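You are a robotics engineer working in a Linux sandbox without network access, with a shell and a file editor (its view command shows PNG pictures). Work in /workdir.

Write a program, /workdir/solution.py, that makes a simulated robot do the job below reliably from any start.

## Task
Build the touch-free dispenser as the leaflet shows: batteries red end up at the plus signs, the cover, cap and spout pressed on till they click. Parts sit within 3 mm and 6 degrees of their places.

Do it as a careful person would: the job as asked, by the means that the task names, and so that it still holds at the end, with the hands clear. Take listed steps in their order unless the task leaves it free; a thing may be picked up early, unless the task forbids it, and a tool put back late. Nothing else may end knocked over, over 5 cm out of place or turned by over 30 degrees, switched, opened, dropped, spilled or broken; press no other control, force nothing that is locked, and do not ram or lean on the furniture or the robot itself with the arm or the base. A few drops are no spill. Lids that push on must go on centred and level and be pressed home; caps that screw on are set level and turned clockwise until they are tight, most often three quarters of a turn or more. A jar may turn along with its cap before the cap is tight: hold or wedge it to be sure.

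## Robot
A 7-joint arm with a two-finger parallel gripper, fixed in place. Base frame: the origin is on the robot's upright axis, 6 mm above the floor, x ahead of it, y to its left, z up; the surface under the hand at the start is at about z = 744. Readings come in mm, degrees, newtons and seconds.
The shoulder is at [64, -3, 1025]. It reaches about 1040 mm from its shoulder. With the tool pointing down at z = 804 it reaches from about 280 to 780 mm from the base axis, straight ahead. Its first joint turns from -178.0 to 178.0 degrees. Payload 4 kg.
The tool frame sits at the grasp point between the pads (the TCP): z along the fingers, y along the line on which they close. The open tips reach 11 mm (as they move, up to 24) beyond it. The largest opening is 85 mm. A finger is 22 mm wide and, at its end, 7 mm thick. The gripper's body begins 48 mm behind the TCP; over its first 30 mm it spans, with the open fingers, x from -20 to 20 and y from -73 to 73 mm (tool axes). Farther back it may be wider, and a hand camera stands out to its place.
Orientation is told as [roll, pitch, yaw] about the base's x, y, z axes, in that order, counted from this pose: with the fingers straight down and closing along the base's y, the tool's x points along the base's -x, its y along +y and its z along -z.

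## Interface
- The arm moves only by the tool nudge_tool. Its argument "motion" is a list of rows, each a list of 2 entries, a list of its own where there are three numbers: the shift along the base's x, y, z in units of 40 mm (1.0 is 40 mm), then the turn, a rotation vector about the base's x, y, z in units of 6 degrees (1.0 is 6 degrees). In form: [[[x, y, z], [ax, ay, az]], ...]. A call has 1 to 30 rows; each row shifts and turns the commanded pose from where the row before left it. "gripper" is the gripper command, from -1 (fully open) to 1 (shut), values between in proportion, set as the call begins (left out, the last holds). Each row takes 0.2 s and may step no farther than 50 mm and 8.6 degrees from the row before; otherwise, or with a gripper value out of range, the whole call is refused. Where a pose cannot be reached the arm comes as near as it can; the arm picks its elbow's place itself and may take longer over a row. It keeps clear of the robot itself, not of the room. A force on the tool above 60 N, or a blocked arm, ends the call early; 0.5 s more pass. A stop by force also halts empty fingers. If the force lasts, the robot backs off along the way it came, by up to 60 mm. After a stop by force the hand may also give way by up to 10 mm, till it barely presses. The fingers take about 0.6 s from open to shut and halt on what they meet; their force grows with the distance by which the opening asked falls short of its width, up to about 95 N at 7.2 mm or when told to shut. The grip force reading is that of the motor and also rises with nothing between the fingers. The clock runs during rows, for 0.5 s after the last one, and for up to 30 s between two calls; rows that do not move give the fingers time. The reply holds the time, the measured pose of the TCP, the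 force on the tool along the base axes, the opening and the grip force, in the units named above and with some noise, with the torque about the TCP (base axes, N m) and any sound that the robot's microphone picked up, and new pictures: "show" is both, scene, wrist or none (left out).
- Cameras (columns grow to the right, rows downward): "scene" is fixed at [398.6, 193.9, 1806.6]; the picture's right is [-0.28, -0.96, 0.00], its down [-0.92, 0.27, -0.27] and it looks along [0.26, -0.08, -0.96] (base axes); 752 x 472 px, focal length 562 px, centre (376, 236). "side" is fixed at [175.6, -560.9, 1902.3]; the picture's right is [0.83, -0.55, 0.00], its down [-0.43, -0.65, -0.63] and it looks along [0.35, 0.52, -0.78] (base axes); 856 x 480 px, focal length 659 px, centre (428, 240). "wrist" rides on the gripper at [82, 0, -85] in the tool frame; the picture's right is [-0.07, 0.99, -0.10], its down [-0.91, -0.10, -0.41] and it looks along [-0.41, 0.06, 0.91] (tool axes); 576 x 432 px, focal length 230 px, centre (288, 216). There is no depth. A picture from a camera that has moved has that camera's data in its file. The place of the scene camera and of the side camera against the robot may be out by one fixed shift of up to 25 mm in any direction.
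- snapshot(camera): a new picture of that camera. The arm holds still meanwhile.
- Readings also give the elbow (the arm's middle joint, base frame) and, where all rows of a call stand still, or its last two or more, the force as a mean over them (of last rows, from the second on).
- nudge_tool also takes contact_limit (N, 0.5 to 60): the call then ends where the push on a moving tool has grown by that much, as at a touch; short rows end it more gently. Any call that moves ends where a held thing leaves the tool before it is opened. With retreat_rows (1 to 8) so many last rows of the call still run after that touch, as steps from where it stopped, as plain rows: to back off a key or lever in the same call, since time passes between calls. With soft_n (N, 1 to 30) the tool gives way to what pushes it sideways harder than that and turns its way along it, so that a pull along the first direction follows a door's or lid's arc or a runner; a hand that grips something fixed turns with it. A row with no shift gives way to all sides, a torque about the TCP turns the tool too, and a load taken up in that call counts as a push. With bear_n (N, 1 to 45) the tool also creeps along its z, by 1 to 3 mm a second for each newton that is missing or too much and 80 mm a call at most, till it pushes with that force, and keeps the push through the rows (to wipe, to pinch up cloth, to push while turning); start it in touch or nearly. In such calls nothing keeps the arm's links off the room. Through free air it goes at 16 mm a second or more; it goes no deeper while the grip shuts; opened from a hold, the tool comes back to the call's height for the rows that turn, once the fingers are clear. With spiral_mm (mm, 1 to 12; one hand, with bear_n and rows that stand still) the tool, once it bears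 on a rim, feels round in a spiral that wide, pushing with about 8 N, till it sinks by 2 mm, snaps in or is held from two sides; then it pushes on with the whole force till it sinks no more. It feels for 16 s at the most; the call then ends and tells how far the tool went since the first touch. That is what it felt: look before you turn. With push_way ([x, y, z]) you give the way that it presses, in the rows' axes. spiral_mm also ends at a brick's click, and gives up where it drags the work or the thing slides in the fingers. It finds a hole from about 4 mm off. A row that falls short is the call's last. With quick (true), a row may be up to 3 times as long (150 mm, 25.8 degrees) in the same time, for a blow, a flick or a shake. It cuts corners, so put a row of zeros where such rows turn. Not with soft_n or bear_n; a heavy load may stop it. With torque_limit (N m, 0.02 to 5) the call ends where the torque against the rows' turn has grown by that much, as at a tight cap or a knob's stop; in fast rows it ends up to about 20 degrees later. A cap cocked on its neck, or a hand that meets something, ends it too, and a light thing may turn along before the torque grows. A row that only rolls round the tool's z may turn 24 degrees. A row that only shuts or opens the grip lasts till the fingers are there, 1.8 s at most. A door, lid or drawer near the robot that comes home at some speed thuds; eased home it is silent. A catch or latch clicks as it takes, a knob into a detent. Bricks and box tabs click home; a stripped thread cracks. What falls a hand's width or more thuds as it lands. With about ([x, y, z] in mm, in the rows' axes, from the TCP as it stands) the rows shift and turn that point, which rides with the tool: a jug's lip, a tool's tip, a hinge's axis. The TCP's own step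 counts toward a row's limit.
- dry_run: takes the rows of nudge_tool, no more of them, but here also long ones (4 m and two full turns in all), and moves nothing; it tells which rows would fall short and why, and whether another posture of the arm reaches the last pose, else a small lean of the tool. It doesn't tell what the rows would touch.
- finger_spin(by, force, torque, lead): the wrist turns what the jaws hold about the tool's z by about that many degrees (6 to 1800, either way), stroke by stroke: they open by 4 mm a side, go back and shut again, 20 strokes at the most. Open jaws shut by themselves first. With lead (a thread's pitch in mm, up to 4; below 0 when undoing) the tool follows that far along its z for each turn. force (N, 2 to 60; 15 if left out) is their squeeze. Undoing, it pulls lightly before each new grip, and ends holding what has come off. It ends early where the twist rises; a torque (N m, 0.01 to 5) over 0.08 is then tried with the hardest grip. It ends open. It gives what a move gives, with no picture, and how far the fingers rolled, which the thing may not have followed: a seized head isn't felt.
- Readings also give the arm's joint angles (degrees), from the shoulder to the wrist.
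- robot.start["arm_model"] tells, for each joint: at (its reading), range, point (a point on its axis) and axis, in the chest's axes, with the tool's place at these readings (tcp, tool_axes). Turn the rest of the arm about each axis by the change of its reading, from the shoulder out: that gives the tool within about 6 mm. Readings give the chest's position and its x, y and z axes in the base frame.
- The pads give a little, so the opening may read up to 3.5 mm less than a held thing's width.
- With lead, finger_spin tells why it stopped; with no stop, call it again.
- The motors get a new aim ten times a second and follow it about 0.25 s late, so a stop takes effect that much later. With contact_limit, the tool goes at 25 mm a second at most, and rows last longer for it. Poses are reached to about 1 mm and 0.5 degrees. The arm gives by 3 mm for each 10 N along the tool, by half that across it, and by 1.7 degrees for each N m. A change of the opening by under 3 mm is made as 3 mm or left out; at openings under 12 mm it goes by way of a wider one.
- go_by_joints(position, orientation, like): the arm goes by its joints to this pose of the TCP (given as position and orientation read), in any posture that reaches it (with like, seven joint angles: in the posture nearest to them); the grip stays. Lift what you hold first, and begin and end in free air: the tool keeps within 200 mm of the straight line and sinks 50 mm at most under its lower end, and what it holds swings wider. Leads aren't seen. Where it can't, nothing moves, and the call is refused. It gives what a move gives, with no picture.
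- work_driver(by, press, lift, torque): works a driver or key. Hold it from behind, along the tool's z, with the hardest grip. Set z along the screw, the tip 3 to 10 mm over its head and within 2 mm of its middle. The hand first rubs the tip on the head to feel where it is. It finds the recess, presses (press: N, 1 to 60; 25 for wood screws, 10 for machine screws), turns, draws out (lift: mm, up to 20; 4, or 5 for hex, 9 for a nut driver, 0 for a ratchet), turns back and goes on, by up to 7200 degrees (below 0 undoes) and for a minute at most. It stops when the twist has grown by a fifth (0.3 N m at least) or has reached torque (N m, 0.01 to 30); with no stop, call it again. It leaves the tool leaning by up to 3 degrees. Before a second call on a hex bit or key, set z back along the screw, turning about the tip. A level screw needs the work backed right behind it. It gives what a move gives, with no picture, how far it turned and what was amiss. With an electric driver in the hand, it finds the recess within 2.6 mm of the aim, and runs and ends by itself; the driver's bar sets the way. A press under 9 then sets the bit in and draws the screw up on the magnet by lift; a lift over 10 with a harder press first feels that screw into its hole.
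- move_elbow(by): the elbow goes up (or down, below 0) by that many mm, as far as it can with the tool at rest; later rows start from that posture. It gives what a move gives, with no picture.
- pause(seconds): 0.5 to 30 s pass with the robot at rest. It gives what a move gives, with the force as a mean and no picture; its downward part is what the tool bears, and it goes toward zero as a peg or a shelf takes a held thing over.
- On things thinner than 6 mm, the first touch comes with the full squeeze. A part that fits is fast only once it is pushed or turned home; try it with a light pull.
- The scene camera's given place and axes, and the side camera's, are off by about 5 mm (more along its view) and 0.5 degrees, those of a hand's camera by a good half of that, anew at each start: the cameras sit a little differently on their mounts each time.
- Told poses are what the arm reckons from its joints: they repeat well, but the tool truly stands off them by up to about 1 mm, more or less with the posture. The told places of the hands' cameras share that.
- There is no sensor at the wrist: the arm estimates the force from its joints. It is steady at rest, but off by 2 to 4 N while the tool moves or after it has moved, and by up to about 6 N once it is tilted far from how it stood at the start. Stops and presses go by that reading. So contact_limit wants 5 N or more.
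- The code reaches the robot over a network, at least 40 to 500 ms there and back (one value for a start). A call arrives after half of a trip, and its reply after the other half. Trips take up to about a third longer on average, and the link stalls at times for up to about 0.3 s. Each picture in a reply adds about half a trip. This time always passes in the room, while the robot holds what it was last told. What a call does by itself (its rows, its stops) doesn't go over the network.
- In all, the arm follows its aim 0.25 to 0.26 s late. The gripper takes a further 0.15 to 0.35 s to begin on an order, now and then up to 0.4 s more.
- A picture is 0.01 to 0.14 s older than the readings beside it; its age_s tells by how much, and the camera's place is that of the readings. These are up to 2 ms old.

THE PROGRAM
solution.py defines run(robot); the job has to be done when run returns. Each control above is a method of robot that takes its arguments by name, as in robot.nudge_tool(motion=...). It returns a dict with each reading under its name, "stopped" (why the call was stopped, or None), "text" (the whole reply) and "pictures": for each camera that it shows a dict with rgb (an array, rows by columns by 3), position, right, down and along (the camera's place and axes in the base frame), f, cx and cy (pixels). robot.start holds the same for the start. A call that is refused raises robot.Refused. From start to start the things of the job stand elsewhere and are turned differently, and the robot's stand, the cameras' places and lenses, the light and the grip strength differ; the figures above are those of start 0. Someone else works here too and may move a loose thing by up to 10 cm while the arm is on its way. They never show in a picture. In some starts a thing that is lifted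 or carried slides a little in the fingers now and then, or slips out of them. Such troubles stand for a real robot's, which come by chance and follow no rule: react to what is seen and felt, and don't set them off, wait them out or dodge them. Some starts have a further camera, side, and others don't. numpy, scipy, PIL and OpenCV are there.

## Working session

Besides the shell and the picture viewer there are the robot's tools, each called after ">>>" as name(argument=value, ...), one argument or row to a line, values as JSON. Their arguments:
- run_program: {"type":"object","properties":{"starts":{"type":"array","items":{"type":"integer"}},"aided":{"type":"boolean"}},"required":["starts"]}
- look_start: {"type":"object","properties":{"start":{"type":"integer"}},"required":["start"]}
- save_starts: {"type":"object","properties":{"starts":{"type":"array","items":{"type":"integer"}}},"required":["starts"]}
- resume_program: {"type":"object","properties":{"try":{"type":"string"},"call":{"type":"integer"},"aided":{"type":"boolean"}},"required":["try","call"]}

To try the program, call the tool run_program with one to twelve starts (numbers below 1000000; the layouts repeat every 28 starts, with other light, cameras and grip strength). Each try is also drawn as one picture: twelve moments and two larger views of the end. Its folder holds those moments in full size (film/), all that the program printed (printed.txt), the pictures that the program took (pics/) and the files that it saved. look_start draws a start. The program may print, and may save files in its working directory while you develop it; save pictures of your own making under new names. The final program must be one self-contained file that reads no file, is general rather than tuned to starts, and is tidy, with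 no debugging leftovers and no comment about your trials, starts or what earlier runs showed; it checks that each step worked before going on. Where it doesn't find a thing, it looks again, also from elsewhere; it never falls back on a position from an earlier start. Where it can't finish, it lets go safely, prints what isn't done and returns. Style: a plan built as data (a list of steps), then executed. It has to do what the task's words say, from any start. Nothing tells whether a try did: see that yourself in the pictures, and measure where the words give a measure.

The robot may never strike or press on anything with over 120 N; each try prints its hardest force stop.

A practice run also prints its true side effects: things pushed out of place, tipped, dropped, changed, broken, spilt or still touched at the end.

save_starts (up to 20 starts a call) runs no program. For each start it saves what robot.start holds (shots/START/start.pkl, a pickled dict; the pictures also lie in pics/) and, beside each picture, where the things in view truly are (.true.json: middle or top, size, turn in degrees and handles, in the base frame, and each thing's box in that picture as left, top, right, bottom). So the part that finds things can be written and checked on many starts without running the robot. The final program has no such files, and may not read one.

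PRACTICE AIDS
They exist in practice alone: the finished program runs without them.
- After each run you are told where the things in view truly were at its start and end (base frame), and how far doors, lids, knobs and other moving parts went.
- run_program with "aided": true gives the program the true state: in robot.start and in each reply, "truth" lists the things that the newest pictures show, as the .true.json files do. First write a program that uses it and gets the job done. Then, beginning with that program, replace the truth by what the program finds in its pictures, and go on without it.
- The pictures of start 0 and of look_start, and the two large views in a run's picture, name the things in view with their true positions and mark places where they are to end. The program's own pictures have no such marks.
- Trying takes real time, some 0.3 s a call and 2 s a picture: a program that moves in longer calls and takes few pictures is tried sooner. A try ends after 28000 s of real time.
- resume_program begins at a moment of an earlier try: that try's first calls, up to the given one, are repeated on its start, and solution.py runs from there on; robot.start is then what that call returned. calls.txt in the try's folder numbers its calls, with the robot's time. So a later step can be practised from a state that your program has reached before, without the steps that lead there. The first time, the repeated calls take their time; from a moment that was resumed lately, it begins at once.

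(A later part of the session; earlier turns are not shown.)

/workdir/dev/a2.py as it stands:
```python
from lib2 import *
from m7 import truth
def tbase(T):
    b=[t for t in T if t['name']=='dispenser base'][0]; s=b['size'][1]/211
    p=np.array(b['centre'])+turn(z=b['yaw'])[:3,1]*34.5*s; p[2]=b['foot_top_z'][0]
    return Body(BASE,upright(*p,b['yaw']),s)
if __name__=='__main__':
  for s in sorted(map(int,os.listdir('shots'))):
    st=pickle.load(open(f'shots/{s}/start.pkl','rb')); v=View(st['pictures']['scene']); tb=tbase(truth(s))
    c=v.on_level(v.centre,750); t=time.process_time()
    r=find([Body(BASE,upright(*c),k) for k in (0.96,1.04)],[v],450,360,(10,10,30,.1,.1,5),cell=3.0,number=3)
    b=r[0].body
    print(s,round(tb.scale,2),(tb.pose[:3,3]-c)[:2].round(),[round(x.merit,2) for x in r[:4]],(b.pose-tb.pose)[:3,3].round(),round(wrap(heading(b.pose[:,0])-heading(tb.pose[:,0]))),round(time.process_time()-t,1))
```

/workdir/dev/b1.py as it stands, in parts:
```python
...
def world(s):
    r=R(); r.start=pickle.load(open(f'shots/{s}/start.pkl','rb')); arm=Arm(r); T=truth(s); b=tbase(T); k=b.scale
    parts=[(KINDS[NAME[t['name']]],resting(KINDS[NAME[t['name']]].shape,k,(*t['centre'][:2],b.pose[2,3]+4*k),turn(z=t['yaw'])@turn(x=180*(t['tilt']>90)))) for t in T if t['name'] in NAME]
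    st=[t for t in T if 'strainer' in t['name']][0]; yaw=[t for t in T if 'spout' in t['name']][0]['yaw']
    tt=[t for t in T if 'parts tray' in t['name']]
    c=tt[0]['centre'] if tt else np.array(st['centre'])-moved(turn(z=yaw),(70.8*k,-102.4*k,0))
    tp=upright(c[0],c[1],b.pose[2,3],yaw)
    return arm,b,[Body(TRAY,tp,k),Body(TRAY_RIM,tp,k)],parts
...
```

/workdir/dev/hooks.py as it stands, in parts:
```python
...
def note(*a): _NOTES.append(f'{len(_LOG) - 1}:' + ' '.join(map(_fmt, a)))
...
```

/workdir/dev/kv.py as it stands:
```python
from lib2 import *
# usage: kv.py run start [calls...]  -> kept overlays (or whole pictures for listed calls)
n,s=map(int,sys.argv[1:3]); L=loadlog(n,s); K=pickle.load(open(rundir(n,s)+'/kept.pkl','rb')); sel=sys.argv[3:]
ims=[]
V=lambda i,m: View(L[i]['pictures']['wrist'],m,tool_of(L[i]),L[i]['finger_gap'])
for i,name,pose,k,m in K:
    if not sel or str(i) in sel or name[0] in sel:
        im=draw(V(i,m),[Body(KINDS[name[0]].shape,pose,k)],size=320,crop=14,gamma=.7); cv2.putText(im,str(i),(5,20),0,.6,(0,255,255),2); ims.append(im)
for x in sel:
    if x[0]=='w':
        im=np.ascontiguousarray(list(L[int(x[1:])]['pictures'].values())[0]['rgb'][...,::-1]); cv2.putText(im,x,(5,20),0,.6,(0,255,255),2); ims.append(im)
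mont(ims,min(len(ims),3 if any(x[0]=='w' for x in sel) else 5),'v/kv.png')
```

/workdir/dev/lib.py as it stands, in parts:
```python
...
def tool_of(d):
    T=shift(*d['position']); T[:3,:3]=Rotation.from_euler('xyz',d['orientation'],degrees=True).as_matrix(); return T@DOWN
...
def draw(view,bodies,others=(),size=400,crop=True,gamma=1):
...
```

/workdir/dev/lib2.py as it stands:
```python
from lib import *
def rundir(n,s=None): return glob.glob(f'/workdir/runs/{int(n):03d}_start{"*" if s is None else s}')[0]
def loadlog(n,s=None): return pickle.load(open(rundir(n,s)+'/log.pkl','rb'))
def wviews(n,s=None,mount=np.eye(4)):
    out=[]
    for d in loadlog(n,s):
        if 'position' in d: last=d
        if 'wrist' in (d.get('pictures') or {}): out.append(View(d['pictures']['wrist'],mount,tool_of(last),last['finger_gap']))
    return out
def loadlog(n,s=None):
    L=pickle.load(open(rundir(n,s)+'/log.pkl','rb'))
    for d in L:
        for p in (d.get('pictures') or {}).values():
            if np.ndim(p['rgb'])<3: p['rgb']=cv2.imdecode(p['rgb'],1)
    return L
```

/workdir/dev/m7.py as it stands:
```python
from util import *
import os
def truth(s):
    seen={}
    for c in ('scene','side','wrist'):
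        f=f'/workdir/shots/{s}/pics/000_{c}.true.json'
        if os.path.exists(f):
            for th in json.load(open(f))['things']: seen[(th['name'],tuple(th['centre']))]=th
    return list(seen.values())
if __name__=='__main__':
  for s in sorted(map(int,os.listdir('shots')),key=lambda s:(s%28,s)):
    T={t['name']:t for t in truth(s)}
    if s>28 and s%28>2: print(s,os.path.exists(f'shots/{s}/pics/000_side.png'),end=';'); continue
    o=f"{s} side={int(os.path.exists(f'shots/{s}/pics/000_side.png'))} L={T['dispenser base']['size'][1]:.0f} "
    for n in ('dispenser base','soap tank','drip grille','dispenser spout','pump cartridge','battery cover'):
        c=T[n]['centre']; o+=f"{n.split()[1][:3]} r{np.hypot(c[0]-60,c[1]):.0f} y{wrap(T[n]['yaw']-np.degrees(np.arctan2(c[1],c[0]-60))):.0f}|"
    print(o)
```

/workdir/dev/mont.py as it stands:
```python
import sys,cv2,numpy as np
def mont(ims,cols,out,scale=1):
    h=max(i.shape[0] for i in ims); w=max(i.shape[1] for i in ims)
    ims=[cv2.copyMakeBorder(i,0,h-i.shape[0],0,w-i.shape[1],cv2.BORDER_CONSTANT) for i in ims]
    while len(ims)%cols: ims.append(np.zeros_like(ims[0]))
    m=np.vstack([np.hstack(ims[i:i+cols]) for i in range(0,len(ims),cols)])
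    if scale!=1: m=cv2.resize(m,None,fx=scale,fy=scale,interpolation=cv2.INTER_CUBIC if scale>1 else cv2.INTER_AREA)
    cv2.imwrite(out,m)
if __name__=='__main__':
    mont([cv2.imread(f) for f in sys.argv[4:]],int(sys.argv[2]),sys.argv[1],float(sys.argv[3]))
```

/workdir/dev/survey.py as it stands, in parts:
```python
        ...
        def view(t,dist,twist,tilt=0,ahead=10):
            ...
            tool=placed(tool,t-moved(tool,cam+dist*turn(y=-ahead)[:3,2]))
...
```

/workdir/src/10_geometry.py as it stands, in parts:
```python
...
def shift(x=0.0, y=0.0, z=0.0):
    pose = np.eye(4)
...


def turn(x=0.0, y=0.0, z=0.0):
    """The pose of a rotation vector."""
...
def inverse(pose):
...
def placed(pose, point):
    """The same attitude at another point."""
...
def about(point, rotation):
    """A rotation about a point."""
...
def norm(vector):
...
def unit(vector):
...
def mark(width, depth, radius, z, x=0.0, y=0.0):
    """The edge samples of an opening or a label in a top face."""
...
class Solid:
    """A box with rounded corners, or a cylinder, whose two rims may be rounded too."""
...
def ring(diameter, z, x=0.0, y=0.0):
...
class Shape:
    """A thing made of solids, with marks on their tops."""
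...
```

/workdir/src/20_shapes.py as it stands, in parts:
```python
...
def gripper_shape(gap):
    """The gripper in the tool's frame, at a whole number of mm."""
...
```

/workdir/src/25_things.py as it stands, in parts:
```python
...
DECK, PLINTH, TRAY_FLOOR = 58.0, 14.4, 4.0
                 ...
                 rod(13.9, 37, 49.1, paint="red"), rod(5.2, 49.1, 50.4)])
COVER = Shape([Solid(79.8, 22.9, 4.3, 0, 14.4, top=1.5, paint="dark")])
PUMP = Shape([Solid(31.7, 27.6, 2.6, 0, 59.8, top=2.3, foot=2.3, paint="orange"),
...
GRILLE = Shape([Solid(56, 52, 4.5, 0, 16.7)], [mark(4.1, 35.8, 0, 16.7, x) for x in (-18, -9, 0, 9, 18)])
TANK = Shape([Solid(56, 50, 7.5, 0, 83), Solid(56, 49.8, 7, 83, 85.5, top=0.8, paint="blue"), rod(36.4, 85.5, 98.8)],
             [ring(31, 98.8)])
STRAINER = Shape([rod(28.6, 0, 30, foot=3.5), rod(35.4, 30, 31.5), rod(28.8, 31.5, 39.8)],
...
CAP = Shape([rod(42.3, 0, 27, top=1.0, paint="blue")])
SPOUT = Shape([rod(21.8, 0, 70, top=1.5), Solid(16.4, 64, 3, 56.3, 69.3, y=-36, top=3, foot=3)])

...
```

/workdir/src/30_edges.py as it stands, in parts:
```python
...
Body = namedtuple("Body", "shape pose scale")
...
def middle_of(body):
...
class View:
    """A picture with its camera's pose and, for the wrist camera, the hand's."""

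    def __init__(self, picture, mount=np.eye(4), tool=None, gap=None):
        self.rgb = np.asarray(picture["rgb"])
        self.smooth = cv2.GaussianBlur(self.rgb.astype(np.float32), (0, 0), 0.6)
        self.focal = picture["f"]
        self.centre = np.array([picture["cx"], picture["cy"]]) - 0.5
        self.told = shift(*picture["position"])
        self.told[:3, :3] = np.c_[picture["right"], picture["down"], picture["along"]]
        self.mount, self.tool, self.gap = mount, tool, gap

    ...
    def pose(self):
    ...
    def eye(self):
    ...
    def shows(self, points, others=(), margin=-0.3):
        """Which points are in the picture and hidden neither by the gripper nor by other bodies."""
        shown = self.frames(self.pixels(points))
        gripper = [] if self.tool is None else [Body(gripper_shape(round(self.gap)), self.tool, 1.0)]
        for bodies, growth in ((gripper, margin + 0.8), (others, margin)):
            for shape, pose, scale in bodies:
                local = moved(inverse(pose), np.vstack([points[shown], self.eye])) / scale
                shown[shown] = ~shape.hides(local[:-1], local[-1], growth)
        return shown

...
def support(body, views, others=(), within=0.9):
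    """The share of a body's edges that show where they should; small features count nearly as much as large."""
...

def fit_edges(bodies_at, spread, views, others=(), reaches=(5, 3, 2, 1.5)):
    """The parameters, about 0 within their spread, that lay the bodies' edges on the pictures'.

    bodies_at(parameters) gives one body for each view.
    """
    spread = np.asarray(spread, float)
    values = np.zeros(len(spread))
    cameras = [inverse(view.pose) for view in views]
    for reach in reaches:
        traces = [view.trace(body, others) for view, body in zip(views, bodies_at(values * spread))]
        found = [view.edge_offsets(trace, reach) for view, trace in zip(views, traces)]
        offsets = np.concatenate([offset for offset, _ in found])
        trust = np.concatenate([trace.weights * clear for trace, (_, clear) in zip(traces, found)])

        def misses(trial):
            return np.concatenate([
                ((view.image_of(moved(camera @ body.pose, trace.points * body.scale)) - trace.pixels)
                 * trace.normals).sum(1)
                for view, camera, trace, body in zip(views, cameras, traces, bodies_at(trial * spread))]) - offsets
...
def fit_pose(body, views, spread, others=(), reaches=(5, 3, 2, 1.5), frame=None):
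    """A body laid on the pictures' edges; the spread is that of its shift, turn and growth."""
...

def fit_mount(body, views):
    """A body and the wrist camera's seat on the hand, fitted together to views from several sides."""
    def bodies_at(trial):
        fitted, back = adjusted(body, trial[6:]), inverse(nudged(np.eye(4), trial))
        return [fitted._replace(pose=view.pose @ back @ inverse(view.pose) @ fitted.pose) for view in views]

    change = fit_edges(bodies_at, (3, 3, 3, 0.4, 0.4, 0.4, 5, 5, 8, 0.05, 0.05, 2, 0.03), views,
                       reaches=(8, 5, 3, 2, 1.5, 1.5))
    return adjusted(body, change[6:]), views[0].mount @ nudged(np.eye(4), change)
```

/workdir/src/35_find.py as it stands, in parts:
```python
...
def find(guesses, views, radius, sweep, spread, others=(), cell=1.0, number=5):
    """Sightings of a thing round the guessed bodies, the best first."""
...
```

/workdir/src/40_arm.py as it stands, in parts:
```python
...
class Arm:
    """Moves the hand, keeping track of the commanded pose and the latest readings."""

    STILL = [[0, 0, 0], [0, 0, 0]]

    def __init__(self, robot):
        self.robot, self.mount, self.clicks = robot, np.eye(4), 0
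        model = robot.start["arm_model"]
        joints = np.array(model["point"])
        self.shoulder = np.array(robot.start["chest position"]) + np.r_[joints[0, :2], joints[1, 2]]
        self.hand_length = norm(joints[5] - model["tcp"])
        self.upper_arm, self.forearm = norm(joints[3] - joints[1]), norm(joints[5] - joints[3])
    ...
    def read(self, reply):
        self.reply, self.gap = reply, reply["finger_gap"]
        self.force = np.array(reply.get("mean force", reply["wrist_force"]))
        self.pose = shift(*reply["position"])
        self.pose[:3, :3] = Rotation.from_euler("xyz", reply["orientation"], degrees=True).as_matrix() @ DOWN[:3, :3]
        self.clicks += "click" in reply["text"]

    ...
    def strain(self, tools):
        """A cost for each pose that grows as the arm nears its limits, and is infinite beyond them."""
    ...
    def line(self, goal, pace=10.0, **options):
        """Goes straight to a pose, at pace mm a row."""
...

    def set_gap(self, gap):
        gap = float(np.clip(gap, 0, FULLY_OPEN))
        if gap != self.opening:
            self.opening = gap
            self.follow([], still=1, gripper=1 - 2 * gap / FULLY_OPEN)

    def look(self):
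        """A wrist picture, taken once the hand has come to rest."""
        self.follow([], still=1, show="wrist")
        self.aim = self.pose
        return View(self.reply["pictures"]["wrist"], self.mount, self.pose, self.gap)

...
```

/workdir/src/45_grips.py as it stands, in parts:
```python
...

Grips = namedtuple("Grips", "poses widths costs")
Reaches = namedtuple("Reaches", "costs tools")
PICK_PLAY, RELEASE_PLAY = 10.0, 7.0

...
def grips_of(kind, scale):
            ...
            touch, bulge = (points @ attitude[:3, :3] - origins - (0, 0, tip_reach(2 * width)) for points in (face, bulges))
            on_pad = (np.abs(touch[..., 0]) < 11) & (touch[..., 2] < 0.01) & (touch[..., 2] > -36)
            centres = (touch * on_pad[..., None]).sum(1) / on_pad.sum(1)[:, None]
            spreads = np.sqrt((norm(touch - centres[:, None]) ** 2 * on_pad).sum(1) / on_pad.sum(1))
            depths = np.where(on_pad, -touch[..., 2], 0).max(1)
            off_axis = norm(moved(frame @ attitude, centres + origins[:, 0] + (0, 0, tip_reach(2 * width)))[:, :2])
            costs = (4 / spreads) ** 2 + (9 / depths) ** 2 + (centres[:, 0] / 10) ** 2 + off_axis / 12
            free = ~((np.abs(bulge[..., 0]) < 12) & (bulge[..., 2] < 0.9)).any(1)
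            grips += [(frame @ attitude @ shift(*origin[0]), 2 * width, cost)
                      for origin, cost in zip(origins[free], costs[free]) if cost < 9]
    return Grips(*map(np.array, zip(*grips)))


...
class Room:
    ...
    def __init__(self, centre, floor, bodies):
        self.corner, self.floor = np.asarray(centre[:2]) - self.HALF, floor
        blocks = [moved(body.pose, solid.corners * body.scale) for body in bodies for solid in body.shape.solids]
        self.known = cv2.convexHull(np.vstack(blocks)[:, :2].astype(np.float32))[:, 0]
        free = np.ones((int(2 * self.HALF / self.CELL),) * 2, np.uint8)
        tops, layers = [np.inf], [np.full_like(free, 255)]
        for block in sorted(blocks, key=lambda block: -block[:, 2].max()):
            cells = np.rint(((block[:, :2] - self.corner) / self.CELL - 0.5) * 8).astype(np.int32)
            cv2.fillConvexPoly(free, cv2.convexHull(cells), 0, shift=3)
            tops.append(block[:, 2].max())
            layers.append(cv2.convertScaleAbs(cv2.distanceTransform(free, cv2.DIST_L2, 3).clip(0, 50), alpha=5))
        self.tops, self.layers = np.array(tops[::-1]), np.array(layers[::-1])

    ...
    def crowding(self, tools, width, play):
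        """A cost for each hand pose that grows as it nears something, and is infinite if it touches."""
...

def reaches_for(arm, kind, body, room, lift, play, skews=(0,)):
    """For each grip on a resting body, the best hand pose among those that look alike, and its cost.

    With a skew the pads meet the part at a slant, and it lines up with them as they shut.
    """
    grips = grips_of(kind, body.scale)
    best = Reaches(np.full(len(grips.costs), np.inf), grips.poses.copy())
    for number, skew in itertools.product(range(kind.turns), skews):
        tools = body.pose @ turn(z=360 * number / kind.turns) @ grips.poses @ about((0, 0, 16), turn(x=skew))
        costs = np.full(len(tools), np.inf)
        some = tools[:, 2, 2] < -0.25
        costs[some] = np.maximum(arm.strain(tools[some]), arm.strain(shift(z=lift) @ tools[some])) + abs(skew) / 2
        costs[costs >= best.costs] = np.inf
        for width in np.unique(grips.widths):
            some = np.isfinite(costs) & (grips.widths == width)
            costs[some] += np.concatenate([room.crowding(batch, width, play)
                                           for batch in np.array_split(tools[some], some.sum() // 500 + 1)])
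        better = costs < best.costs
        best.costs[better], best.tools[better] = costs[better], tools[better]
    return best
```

View /workdir/v/a.png

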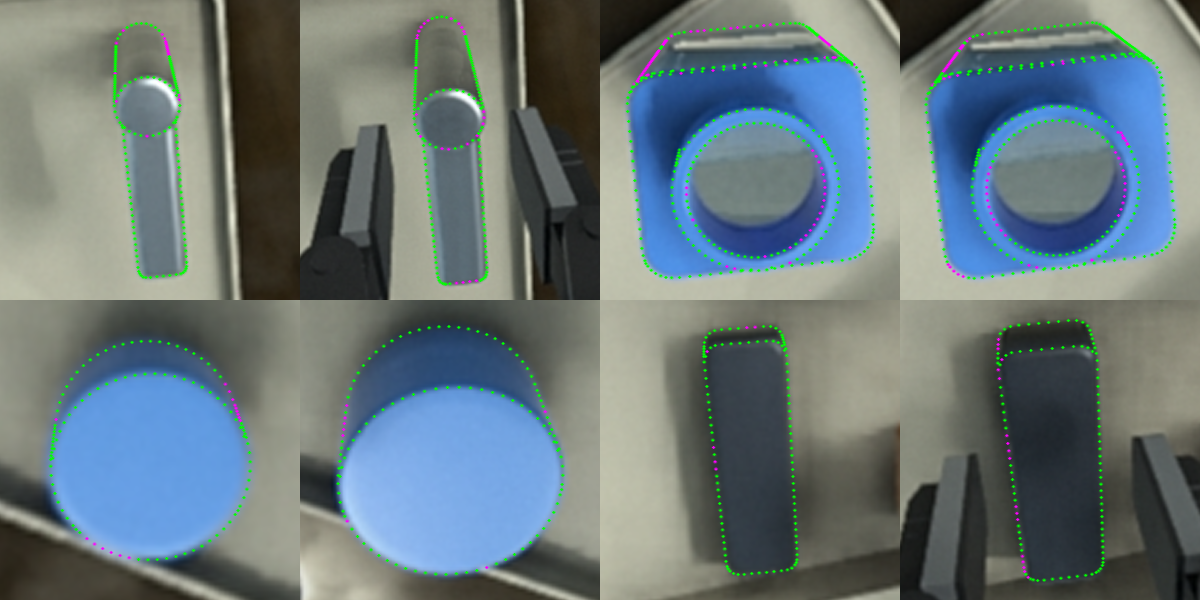

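```bash
cd /workdir && cat > dev/c5.py <<'E'
from lib2 import *
from m7 import truth
import collections
D=collections.defaultdict(list)
for s in sorted(map(int,os.listdir('shots'))):
    T=truth(s); b=[t for t in T if t['name']=='dispenser base'][0]; k=b['size'][1]/211
    for t in T: D[t['name']].append(np.r_[np.array(t['size'])/k,(t['centre'][2]-b['foot_top_z'][0])/k])
for n,v in D.items(): print(n,len(v),np.median(v,0),np.std(v,0))
print([t for t in T if 'cover' in t['name']])
L=loadlog(13,0)
for t in L[-1]['truth']: print(t['name'],t['centre'],t.get('foot_top_z'),t['tilt'],t['yaw'])
E
python dev/c5.py
```

```text
Traceback (most recent call last):
  File "/workdir/dev/c5.py", line 7, in <module>
    for t in T: D[t['name']].append(np.r_[np.array(t['size'])/k,(t['centre'][2]-b['foot_top_z'][0])/k])
                                                   ~^^^^^^^^
KeyError: 'size'
```

```bash
cd /workdir && sed -i "s/for t in T: D/for t in [t for t in T if 'size' in t and 'spray' not in t['name']]: D/" dev/c5.py && python dev/c5.py
```

```text
dispenser base 48 [ 92.05 211.    57.91  28.98] [0.32 0.   0.24 0.4 ]
battery 192 [14.26 13.45 50.66 29.44] [0.31 0.22 0.3  0.44]
drip grille 48 [55.88 51.81 17.19 12.53] [0.24 0.25 0.3  0.45]
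pump cartridge 48 [32.05 32.05 73.2  40.52] [0.29 0.29 0.32 0.41]
soap tank 48 [55.88 49.94 99.11 53.54] [0.24 0.28 0.29 0.47]
tank strainer 48 [35.33 33.48 39.5  23.79] [0.29 0.27 0.28 0.36]
battery cover 48 [79.97 22.96 14.45 11.38] [0.32 0.27 0.22 0.35]
tank cap 48 [42.39 42.39 26.85 17.34] [0.26 0.26 0.25 0.41]
dispenser spout 48 [22.02 78.65 70.01 38.02] [0.28 0.26 0.28 0.42]
bottle cap 24 [23.12 23.12 15.42 78.83] [1.12 1.12 0.74 3.78]
jar lid 23 [43.36 42.39 11.56 27.94] [2.15 2.1  0.57 1.37]
travel jar 18 [41.43 41.43 30.83 15.42] [2.01 2.01 1.49 0.77]
medium travel bottle 14 [34.61 34.61 82.67 41.34] [1.43 1.43 3.41 1.7 ]
dispenser parts tray 18 [230.36 250.3   26.    13.34] [0.37 0.4  0.28 0.45]
dosing cup 2 [47.65 47.65 46.68 23.82] [0.44 0.44 0.43 0.27]
[{'name': 'battery cover', 'centre': [565.0, 458.0, 767.0], 'size': [82.0, 23.0, 15.0], 'yaw': -161.0, 'tilt': 0, 'foot_top_z': [760.0, 775.0], 'box': [410, 221, 427, 257]}]
dispenser base [640.0, -77.0, 775.0] [744.0, 805.0] 0 -158.0
battery [647.0, -172.0, 790.0] [763.0, 816.0] 180 91.0
battery [683.0, -158.0, 790.0] [763.0, 816.0] 180 88.0
battery [666.0, -165.0, 790.0] [763.0, 816.0] 0 118.0
battery [700.0, -151.0, 790.0] [763.0, 816.0] 0 -100.0
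drip grille [612.0, -10.0, 760.0] [751.0, 768.0] 0 22.0
pump cartridge [634.0, -65.0, 806.0] [767.0, 844.0] 0 -158.0
soap tank [655.0, -116.0, 832.0] [780.0, 883.0] 0 -158.0
tank strainer [655.0, -116.0, 873.0] [852.0, 893.0] 0 -99.0
battery cover [674.0, -161.0, 813.0] [805.0, 820.0] 0 -158.0
tank cap [655.0, -116.0, 883.0] [869.0, 897.0] 0 -30.0
dispenser spout [624.0, -39.0, 867.0] [830.0, 903.0] 0 -158.0
jar lid [578.0, -241.0, 774.0] [767.0, 780.0] 0 5.0
dosing cup [824.0, -91.0, 769.0] [744.0, 793.0] 0 -118.0
travel jar [578.0, -241.0, 760.0] [744.0, 776.0] 0 5.0Traceback (most recent call last):
  File "/workdir/dev/c5.py", line 11, in <module>
    for t in L[-1]['truth']: print(t['name'],t['centre'],t.get('foot_top_z'),t['tilt'],t['yaw'])
                                                                             ~^^^^^^^^
KeyError: 'tilt'
```

```bash
cd /workdir && python - <<'E'
p='src/25_things.py'; s=open(p).read()
s=s.replace('rod(36.4, 85.5, 98.8)],\n             [ring(31, 98.8)])','rod(36.3, 85.5, 99.1)],\n             [ring(30.2, 99.1)])')
s=s.replace('Solid(16.4, 64, 3, 56.3, 69.3, y=-36, top=3, foot=3)','Solid(17.8, 63.8, 3, 57.7, 69.3, y=-35.9, top=3, foot=3)')
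s=s.replace('0, 14.4, top=1.5, paint="dark")','0, 14.4, top=2.4, paint="dark")')
open(p,'w').write(s)
E
cat > dev/c6.py <<'E'
from lib2 import *
def peg(x,y,d,h): return Shape([Solid(230, 250, 12, 0, TRAY_FLOOR), Solid(132, 30, 4.5, TRAY_FLOOR, 26, x=-29, y=-85),rod(d,4,h,x=x,y=y)],[mark(230.3, 250.4, 12, 11.5)])
ims=[]
from b1 import world
for s in (0,15):
    L=loadlog(13,s); K=pickle.load(open(rundir(13,s)+'/kept.pkl','rb')); m=K[0][4]
    V=lambda i: View(L[i]['pictures']['wrist'],m,tool_of(L[i]),L[i]['finger_gap'])
    arm,b,tray,parts=world(s); sp=[p[1] for p in parts if p[0].name=='spout'][0]
    c=(inverse(tray[0].pose)@sp.pose)[:3,3]/b.scale; print(c)
    vs=[V(k[0]) for k in K[-2:]]
    t=fit_pose(tray[0],vs,(3,3,.1,.1,.1,2)); t=t._replace(shape=peg(c[0],c[1]+1.8,8,16))
    for v in vs:
        ims.append(draw(v,[t],size=400,crop=False)); ims.append(draw(v,[t._replace(shape=Shape(t.shape.solids[2:]))],size=400,crop=15))
mont(ims,4,'v/a.png',.8)
E
OMP_NUM_THREADS=1 python dev/c6.py
```

```text
[86.53 97.08  4.  ]
[61.3  87.26  4.  ]
```

View /workdir/v/a.png

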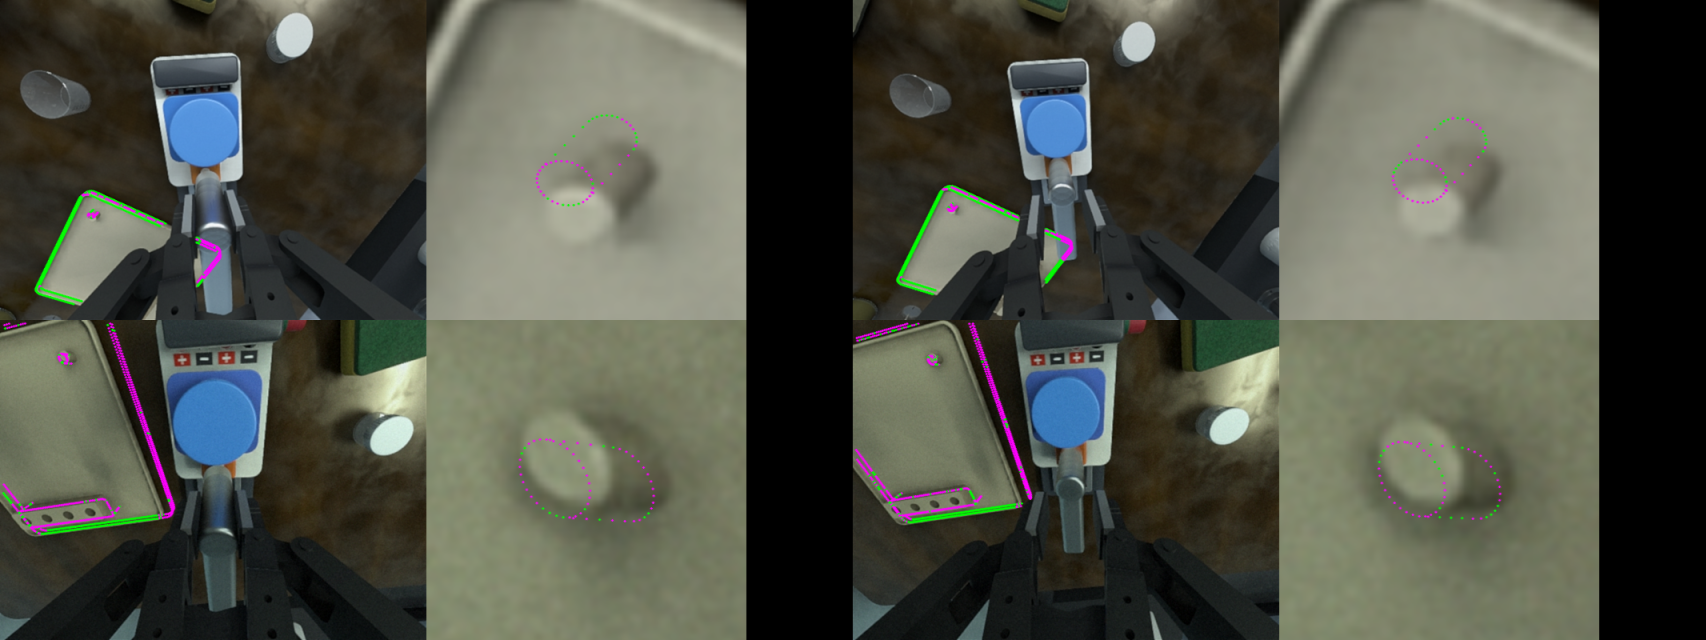

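```bash
cd /workdir && cp -r src src_old1 && python - <<'E'
def sub(p,a,b,c=1):
    s=open(p).read(); assert a in s,(p,a); open(p,'w').write(s.replace(a,b,c))
p='src/30_edges.py'
sub(p,'''    """A picture with its camera's pose and, for the wrist camera, the hand's."""

    def __init__(self, picture, mount=np.eye(4), tool=None, gap=None):''','''    """A picture with its camera's pose and the bodies that ride along in front of that camera."""

    def __init__(self, picture, mount=np.eye(4), riders=()):''')
sub(p,"self.mount, self.tool, self.gap = mount, tool, gap","self.mount, self.riders = mount, list(riders)")
sub(p,'''hidden neither by the gripper nor by other bodies."""''','''hidden neither by the riders nor by other bodies."""''')
sub(p,'''        gripper = [] if self.tool is None else [Body(gripper_shape(round(self.gap)), self.tool, 1.0)]
        for bodies, growth in ((gripper, margin + 0.8), (others, margin)):''','''        for bodies, growth in ((self.riders, margin + 0.8), (others, margin)):''')
sub(p,'''def fit_edges(bodies_at, spread, views, others=(), reaches=(5, 3, 2, 1.5)):''','''def fit_edges(bodies_at, spread, views, others, reaches, guides=None):''')
sub(p,'''    bodies_at(parameters) gives one body for each view.
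''','''    bodies_at(parameters) gives one body for each view. The edges are first sought at the guides, if any.
''')
sub(p,'''zip(views, bodies_at(values * spread))]
        found''','''zip(views, guides or bodies_at(values * spread))]
        guides = None
        found''')
sub(p,'''def fit_mount(body, views):
    """A body and the wrist camera's seat on the hand, fitted together to views from several sides."""
''','''def fit_mount(guides, views):
    """A body and the wrist camera's seat on the hand, fitted together; the guides are the body in each view."""
    body = guides[0]

''')
sub(p,'''    change = fit_edges(bodies_at, (3, 3, 3, 0.4, 0.4, 0.4, 5, 5, 8, 0.05, 0.05, 2, 0.03), views,
                       reaches=(8, 5, 3, 2, 1.5, 1.5))''','''    spread = (3, 3, 3, 0.4, 0.4, 0.4, 8, 8, 12, 0.05, 0.05, 2, 0.05)
    change = fit_edges(bodies_at, spread, views, (), (3, 4, 3, 2, 1.5, 1.5), guides)''')
p='src/40_arm.py'
sub(p,'self.clicks += "click" in reply["text"]','self.clicks += any(word in str(reply.get("heard")) for word in ("snap", "click"))')
sub(p,'''        return View(self.reply["pictures"]["wrist"], self.mount, self.pose, self.gap)''','''        return View(self.reply["pictures"]["wrist"], self.mount, [Body(gripper_shape(round(self.gap)), self.pose, 1.0)])''')
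sub(p,'''    def set_gap(self, gap):''','''    def trim(self, point, error):
        """Shifts a point of the hand by a hair. The wrist does it, as its steps are finer than the shoulder's."""
        wrist = self.wrist(self.aim) + self.shoulder
        rotation = np.degrees(np.cross(point - wrist, error)) / norm(point - wrist) ** 2
        self.line(about(wrist, turn(*rotation)) @ self.aim, still=1)

    def sink(self, height, pace=3.0):
        """Goes straight down till the TCP is at a height or the hand touches something."""
        self.line(shift(z=height - self.pose[2, 3]) @ self.aim, pace, contact_limit=self.TOUCH)

    def bear_down(self, force, done):
        """Pushes down harder and harder, up to a force or till done(), and eases off again."""
        start, rest = self.aim, self.force * (1, 1, 0)
        while not done() and self.force[2] < force and start[2, 3] - self.aim[2, 3] < 90:
            sideways = (self.force - rest)[:2]
            give = 0.2 * unit(sideways) * np.clip(norm(sideways) - 1.5, 0, 5)
            if not self.line(shift(*give, -3.0) @ self.aim, pace=1.6):
                break
            note('  push', self.pose[:3, 3], self.force, self.clicks)  #dev
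        self.line(placed(self.aim, self.pose[:3, 3]), pace=5)

    def set_gap(self, gap):''')
sub(p,'''    STILL = [[0, 0, 0], [0, 0, 0]]''','''    STILL, TOUCH = [[0, 0, 0], [0, 0, 0]], 7.0''')
p='src/45_grips.py'
sub(p,'''Grips = namedtuple("Grips", "poses widths costs")
Reaches = namedtuple("Reaches", "costs tools")
''','''# Arrays with one entry for each grip: the tool's pose in the part's frame, the width between the pads,
# the cost, and the hand's poses at the places where that grip has been tried so far.
Grips = namedtuple("Grips", "poses widths costs stops")
''')
sub(p,'''2 * width, cost)
''','''2 * width, cost, np.zeros((0, 4, 4)))
''')
sub(p,'.clip(0, 50), alpha=5))','.clip(0, 50), alpha=5))')
s=open(p).read(); s=s[:s.index('def reaches_for')]+'''def fitting(arm, grips, turns, body, room, lift, play):
    """Those grips that the hand can take on a resting body, each in the best of the turns that look alike."""
    least, best = np.full(len(grips.costs), np.inf), grips.poses.copy()
    for number in range(turns):
        tools = body.pose @ turn(z=360 * number / turns) @ grips.poses
        costs = np.full(len(tools), np.inf)
        some = tools[:, 2, 2] < -0.25
        costs[some] = np.maximum(arm.strain(tools[some]), arm.strain(shift(z=lift) @ tools[some]))
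        costs[costs >= least] = np.inf
        for width in np.unique(grips.widths):
            some = np.isfinite(costs) & (grips.widths == width)
            costs[some] += np.concatenate([room.crowding(batch, width, play)
                                           for batch in np.array_split(tools[some], some.sum() // 500 + 1)])
        better = costs < least
        least[better], best[better] = costs[better], tools[better]
    grips = grips._replace(costs=grips.costs + least, stops=np.concatenate([grips.stops, best[:, None]], 1))
    return Grips(*(field[np.isfinite(least)] for field in grips))


def with_slants(grips):
    """The grips, and the same with the pads meeting the part at a slant."""
    slanted = [grips._replace(poses=grips.poses @ about((0, 0, 16), turn(x=slant)), costs=grips.costs + abs(slant) / 2)
               for slant in range(-12, 13, 4)]
    return Grips(*map(np.concatenate, zip(*slanted)))
'''
open(p,'w').write(s)
E
cat > dev/c7.py <<'E'
from lib2 import *
from a2 import tbase
from m7 import truth
rng=np.random.default_rng(0)
for s in (0,1,13,15):
    vs=wviews(13,s)[1:6]; tb=tbase(truth(s))
    for dz in (-15,0,15):
        t0=time.process_time()
        b=tb._replace(pose=shift(*rng.normal(0,15,2),dz)@tb.pose)
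        b=find([b._replace(scale=b.scale*f) for f in (.96,1,1.04)],vs[:1],140,60,(10,10,.1,.1,.1,5,.04),cell=1.5,number=2)[0].body
        G=[find([b],[v],25,4,(6,6,10,.1,.1,2),number=2)[0] for v in vs]
        b,m=fit_mount([b]+[g.body for g in G[1:]],vs)
        for v in vs: v.mount=m
        print(s,dz,np.array([g.merit for g in G]),m[:3,3],(b.pose-tb.pose)[:3,3],b.pose[:3,2]*57,round(b.scale-tb.scale,3),np.array([support(b,[v]) for v in vs]),round(time.process_time()-t0,1))
        for v in vs: v.mount=np.eye(4)
E
OMP_NUM_THREADS=1 python dev/c7.py
```

```text
Traceback (most recent call last):
  File "/workdir/dev/c7.py", line 6, in <module>
    vs=wviews(13,s)[1:6]; tb=tbase(truth(s))
       ~~~~~~^^^^^^
  File "/workdir/dev/lib2.py", line 8, in wviews
    if 'wrist' in (d.get('pictures') or {}): out.append(View(d['pictures']['wrist'],mount,tool_of(last),last['finger_gap']))
                                                        ~~~~^^^^^^^^^^^^^^^^^^^^^^^^^^^^^^^^^^^^^^^^^^^^^^^^^^^^^^^^^^^^^^^
TypeError: View.__init__() takes from 2 to 4 positional arguments but 5 were given
```

```bash
cd /workdir && cat > dev/lib2.py <<'E'
from lib import *
def note(*a): pass
def keep(*a): pass
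def truth_error(*a): return ''
def rundir(n,s=None): return glob.glob(f'/workdir/runs/{int(n):03d}_start{"*" if s is None else s}')[0]
def loadlog(n,s=None):
    L=pickle.load(open(rundir(n,s)+'/log.pkl','rb'))
    for d in L:
        for p in (d.get('pictures') or {}).values():
            if np.ndim(p['rgb'])<3: p['rgb']=cv2.imdecode(p['rgb'],1)
    return L
def wview(d,mount=np.eye(4)): return View(d['pictures']['wrist'],mount,[Body(gripper_shape(round(d['finger_gap'])),tool_of(d),1.)])
def wviews(n,s=None,mount=np.eye(4)): return [wview(d,mount) for d in loadlog(n,s) if 'wrist' in (d.get('pictures') or {})]
E
sed -i "s/^V=lambda i,m:.*/V=lambda i,m: wview(L[i],m)/" dev/kv.py
OMP_NUM_THREADS=1 python dev/c7.py
```

```text
0 -15 [0.97 0.97 0.39 0.95 0.95] [-3.12 -5.15 12.07] [ -0.51   0.86 -12.35] [ 0.07 -0.01 57.  ] 0.011 [0.96 0.98 0.13 0.97 0.95] 1.5
0 0 [0.97 0.97 0.41 0.95 0.94] [-2.39 -1.22  3.48] [-0.56  0.92 -0.72] [ 0.07 -0.   57.  ] 0.003 [0.98 0.97 0.9  0.96 0.95] 1.5
0 15 [0.97 0.97 0.93 0.95 0.94] [-2.37 -1.15  3.36] [-0.55  0.92 -0.58] [ 0.07 -0.   57.  ] 0.003 [0.98 0.97 0.92 0.96 0.95] 1.5
1 -15 [0.98 0.94 0.42 0.94 0.94] [-0.18 -0.37  8.32] [ 0.1   0.37 -8.61] [-0.02 -0.09 57.  ] 0.005 [0.98 0.93 0.61 0.94 0.94] 1.5
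1 0 [0.98 0.94 0.44 0.94 0.94] [0.21 1.92 3.32] [ 0.05  0.37 -1.88] [-0.01 -0.09 57.  ] -0.0 [0.99 0.93 0.78 0.93 0.94] 1.5
1 15 [0.98 0.94 0.43 0.94 0.94] [0.23 1.96 3.25] [ 0.05  0.37 -1.8 ] [-0.01 -0.09 57.  ] -0.0 [0.99 0.93 0.79 0.93 0.94] 1.5
13 -15 [0.98 0.99 0.93 0.93 0.97] [ 4.55 -0.22 -1.7 ] [-0.32 -0.16 -1.03] [ 0.01  0.01 57.  ] 0.003 [0.98 0.96 0.91 0.94 0.95] 1.5
13 0 [0.98 0.98 0.92 0.93 0.97] [ 4.56 -0.13 -1.86] [-0.31 -0.16 -0.86] [ 0.01  0.01 57.  ] 0.003 [0.98 0.97 0.92 0.94 0.95] 1.5
13 15 [0.98 0.98 0.92 0.93 0.96] [ 4.57 -0.05 -2.01] [-0.31 -0.16 -0.71] [ 0.01  0.01 57.  ] 0.003 [0.98 0.96 0.91 0.94 0.95] 1.4
15 -15 [0.97 0.94 0.11 0.93 0.96] [1.77 1.22 0.79] [ 0.11  0.55 -1.45] [-0.08  0.03 57.  ] -0.002 [0.99 0.93 0.73 0.93 0.96] 1.5
15 0 [0.97 0.94 0.16 0.94 0.95] [1.77 1.27 0.74] [ 0.11  0.55 -1.38] [-0.08  0.03 57.  ] -0.002 [0.98 0.93 0.73 0.93 0.96] 1.5
15 15 [0.97 0.94 0.53 0.93 0.96] [1.77 1.31 0.68] [ 0.11  0.55 -1.3 ] [-0.08  0.03 57.  ] -0.002 [0.98 0.94 0.73 0.93 0.96] 1.5
```

```bash
cd /workdir && cat > dev/c8.py <<'E'
from lib2 import *
from a2 import tbase
from m7 import truth
ims=[]
for s in (1,15):
    K=pickle.load(open(rundir(13,s)+'/kept.pkl','rb')); m=K[0][4]
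    vs=wviews(13,s,m)[1:6]; b=fit_pose(tbase(truth(s)),vs,(2,2,2,.1,.1,1,.02))
    print([np.round(v.eye-middle_of(b)) for v in vs], [round(support(b,[v]),2) for v in vs],m[:3,3])
    ims+=[draw(v,[b],size=300,crop=False) for v in vs[1:]]
mont(ims,4,'v/a.png')
E
OMP_NUM_THREADS=1 python dev/c8.py
```

```text
[array([ 70., -31., 299.]), array([ 21., -31., 220.]), array([-316.,   58.,  398.]), array([ 32.,  46., 219.]), array([232., -23., 204.])] [np.float64(0.99), np.float64(0.93), np.float64(0.77), np.float64(0.94), np.float64(0.94)] [0.35 2.3  2.83]
[array([ 74., -13., 296.]), array([ 28., -42., 215.]), array([-315.,  -48.,  390.]), array([ 21.,  37., 216.]), array([238.,  23., 208.])] [np.float64(0.98), np.float64(0.93), np.float64(0.73), np.float64(0.93), np.float64(0.96)] [1.74 1.41 0.51]
```

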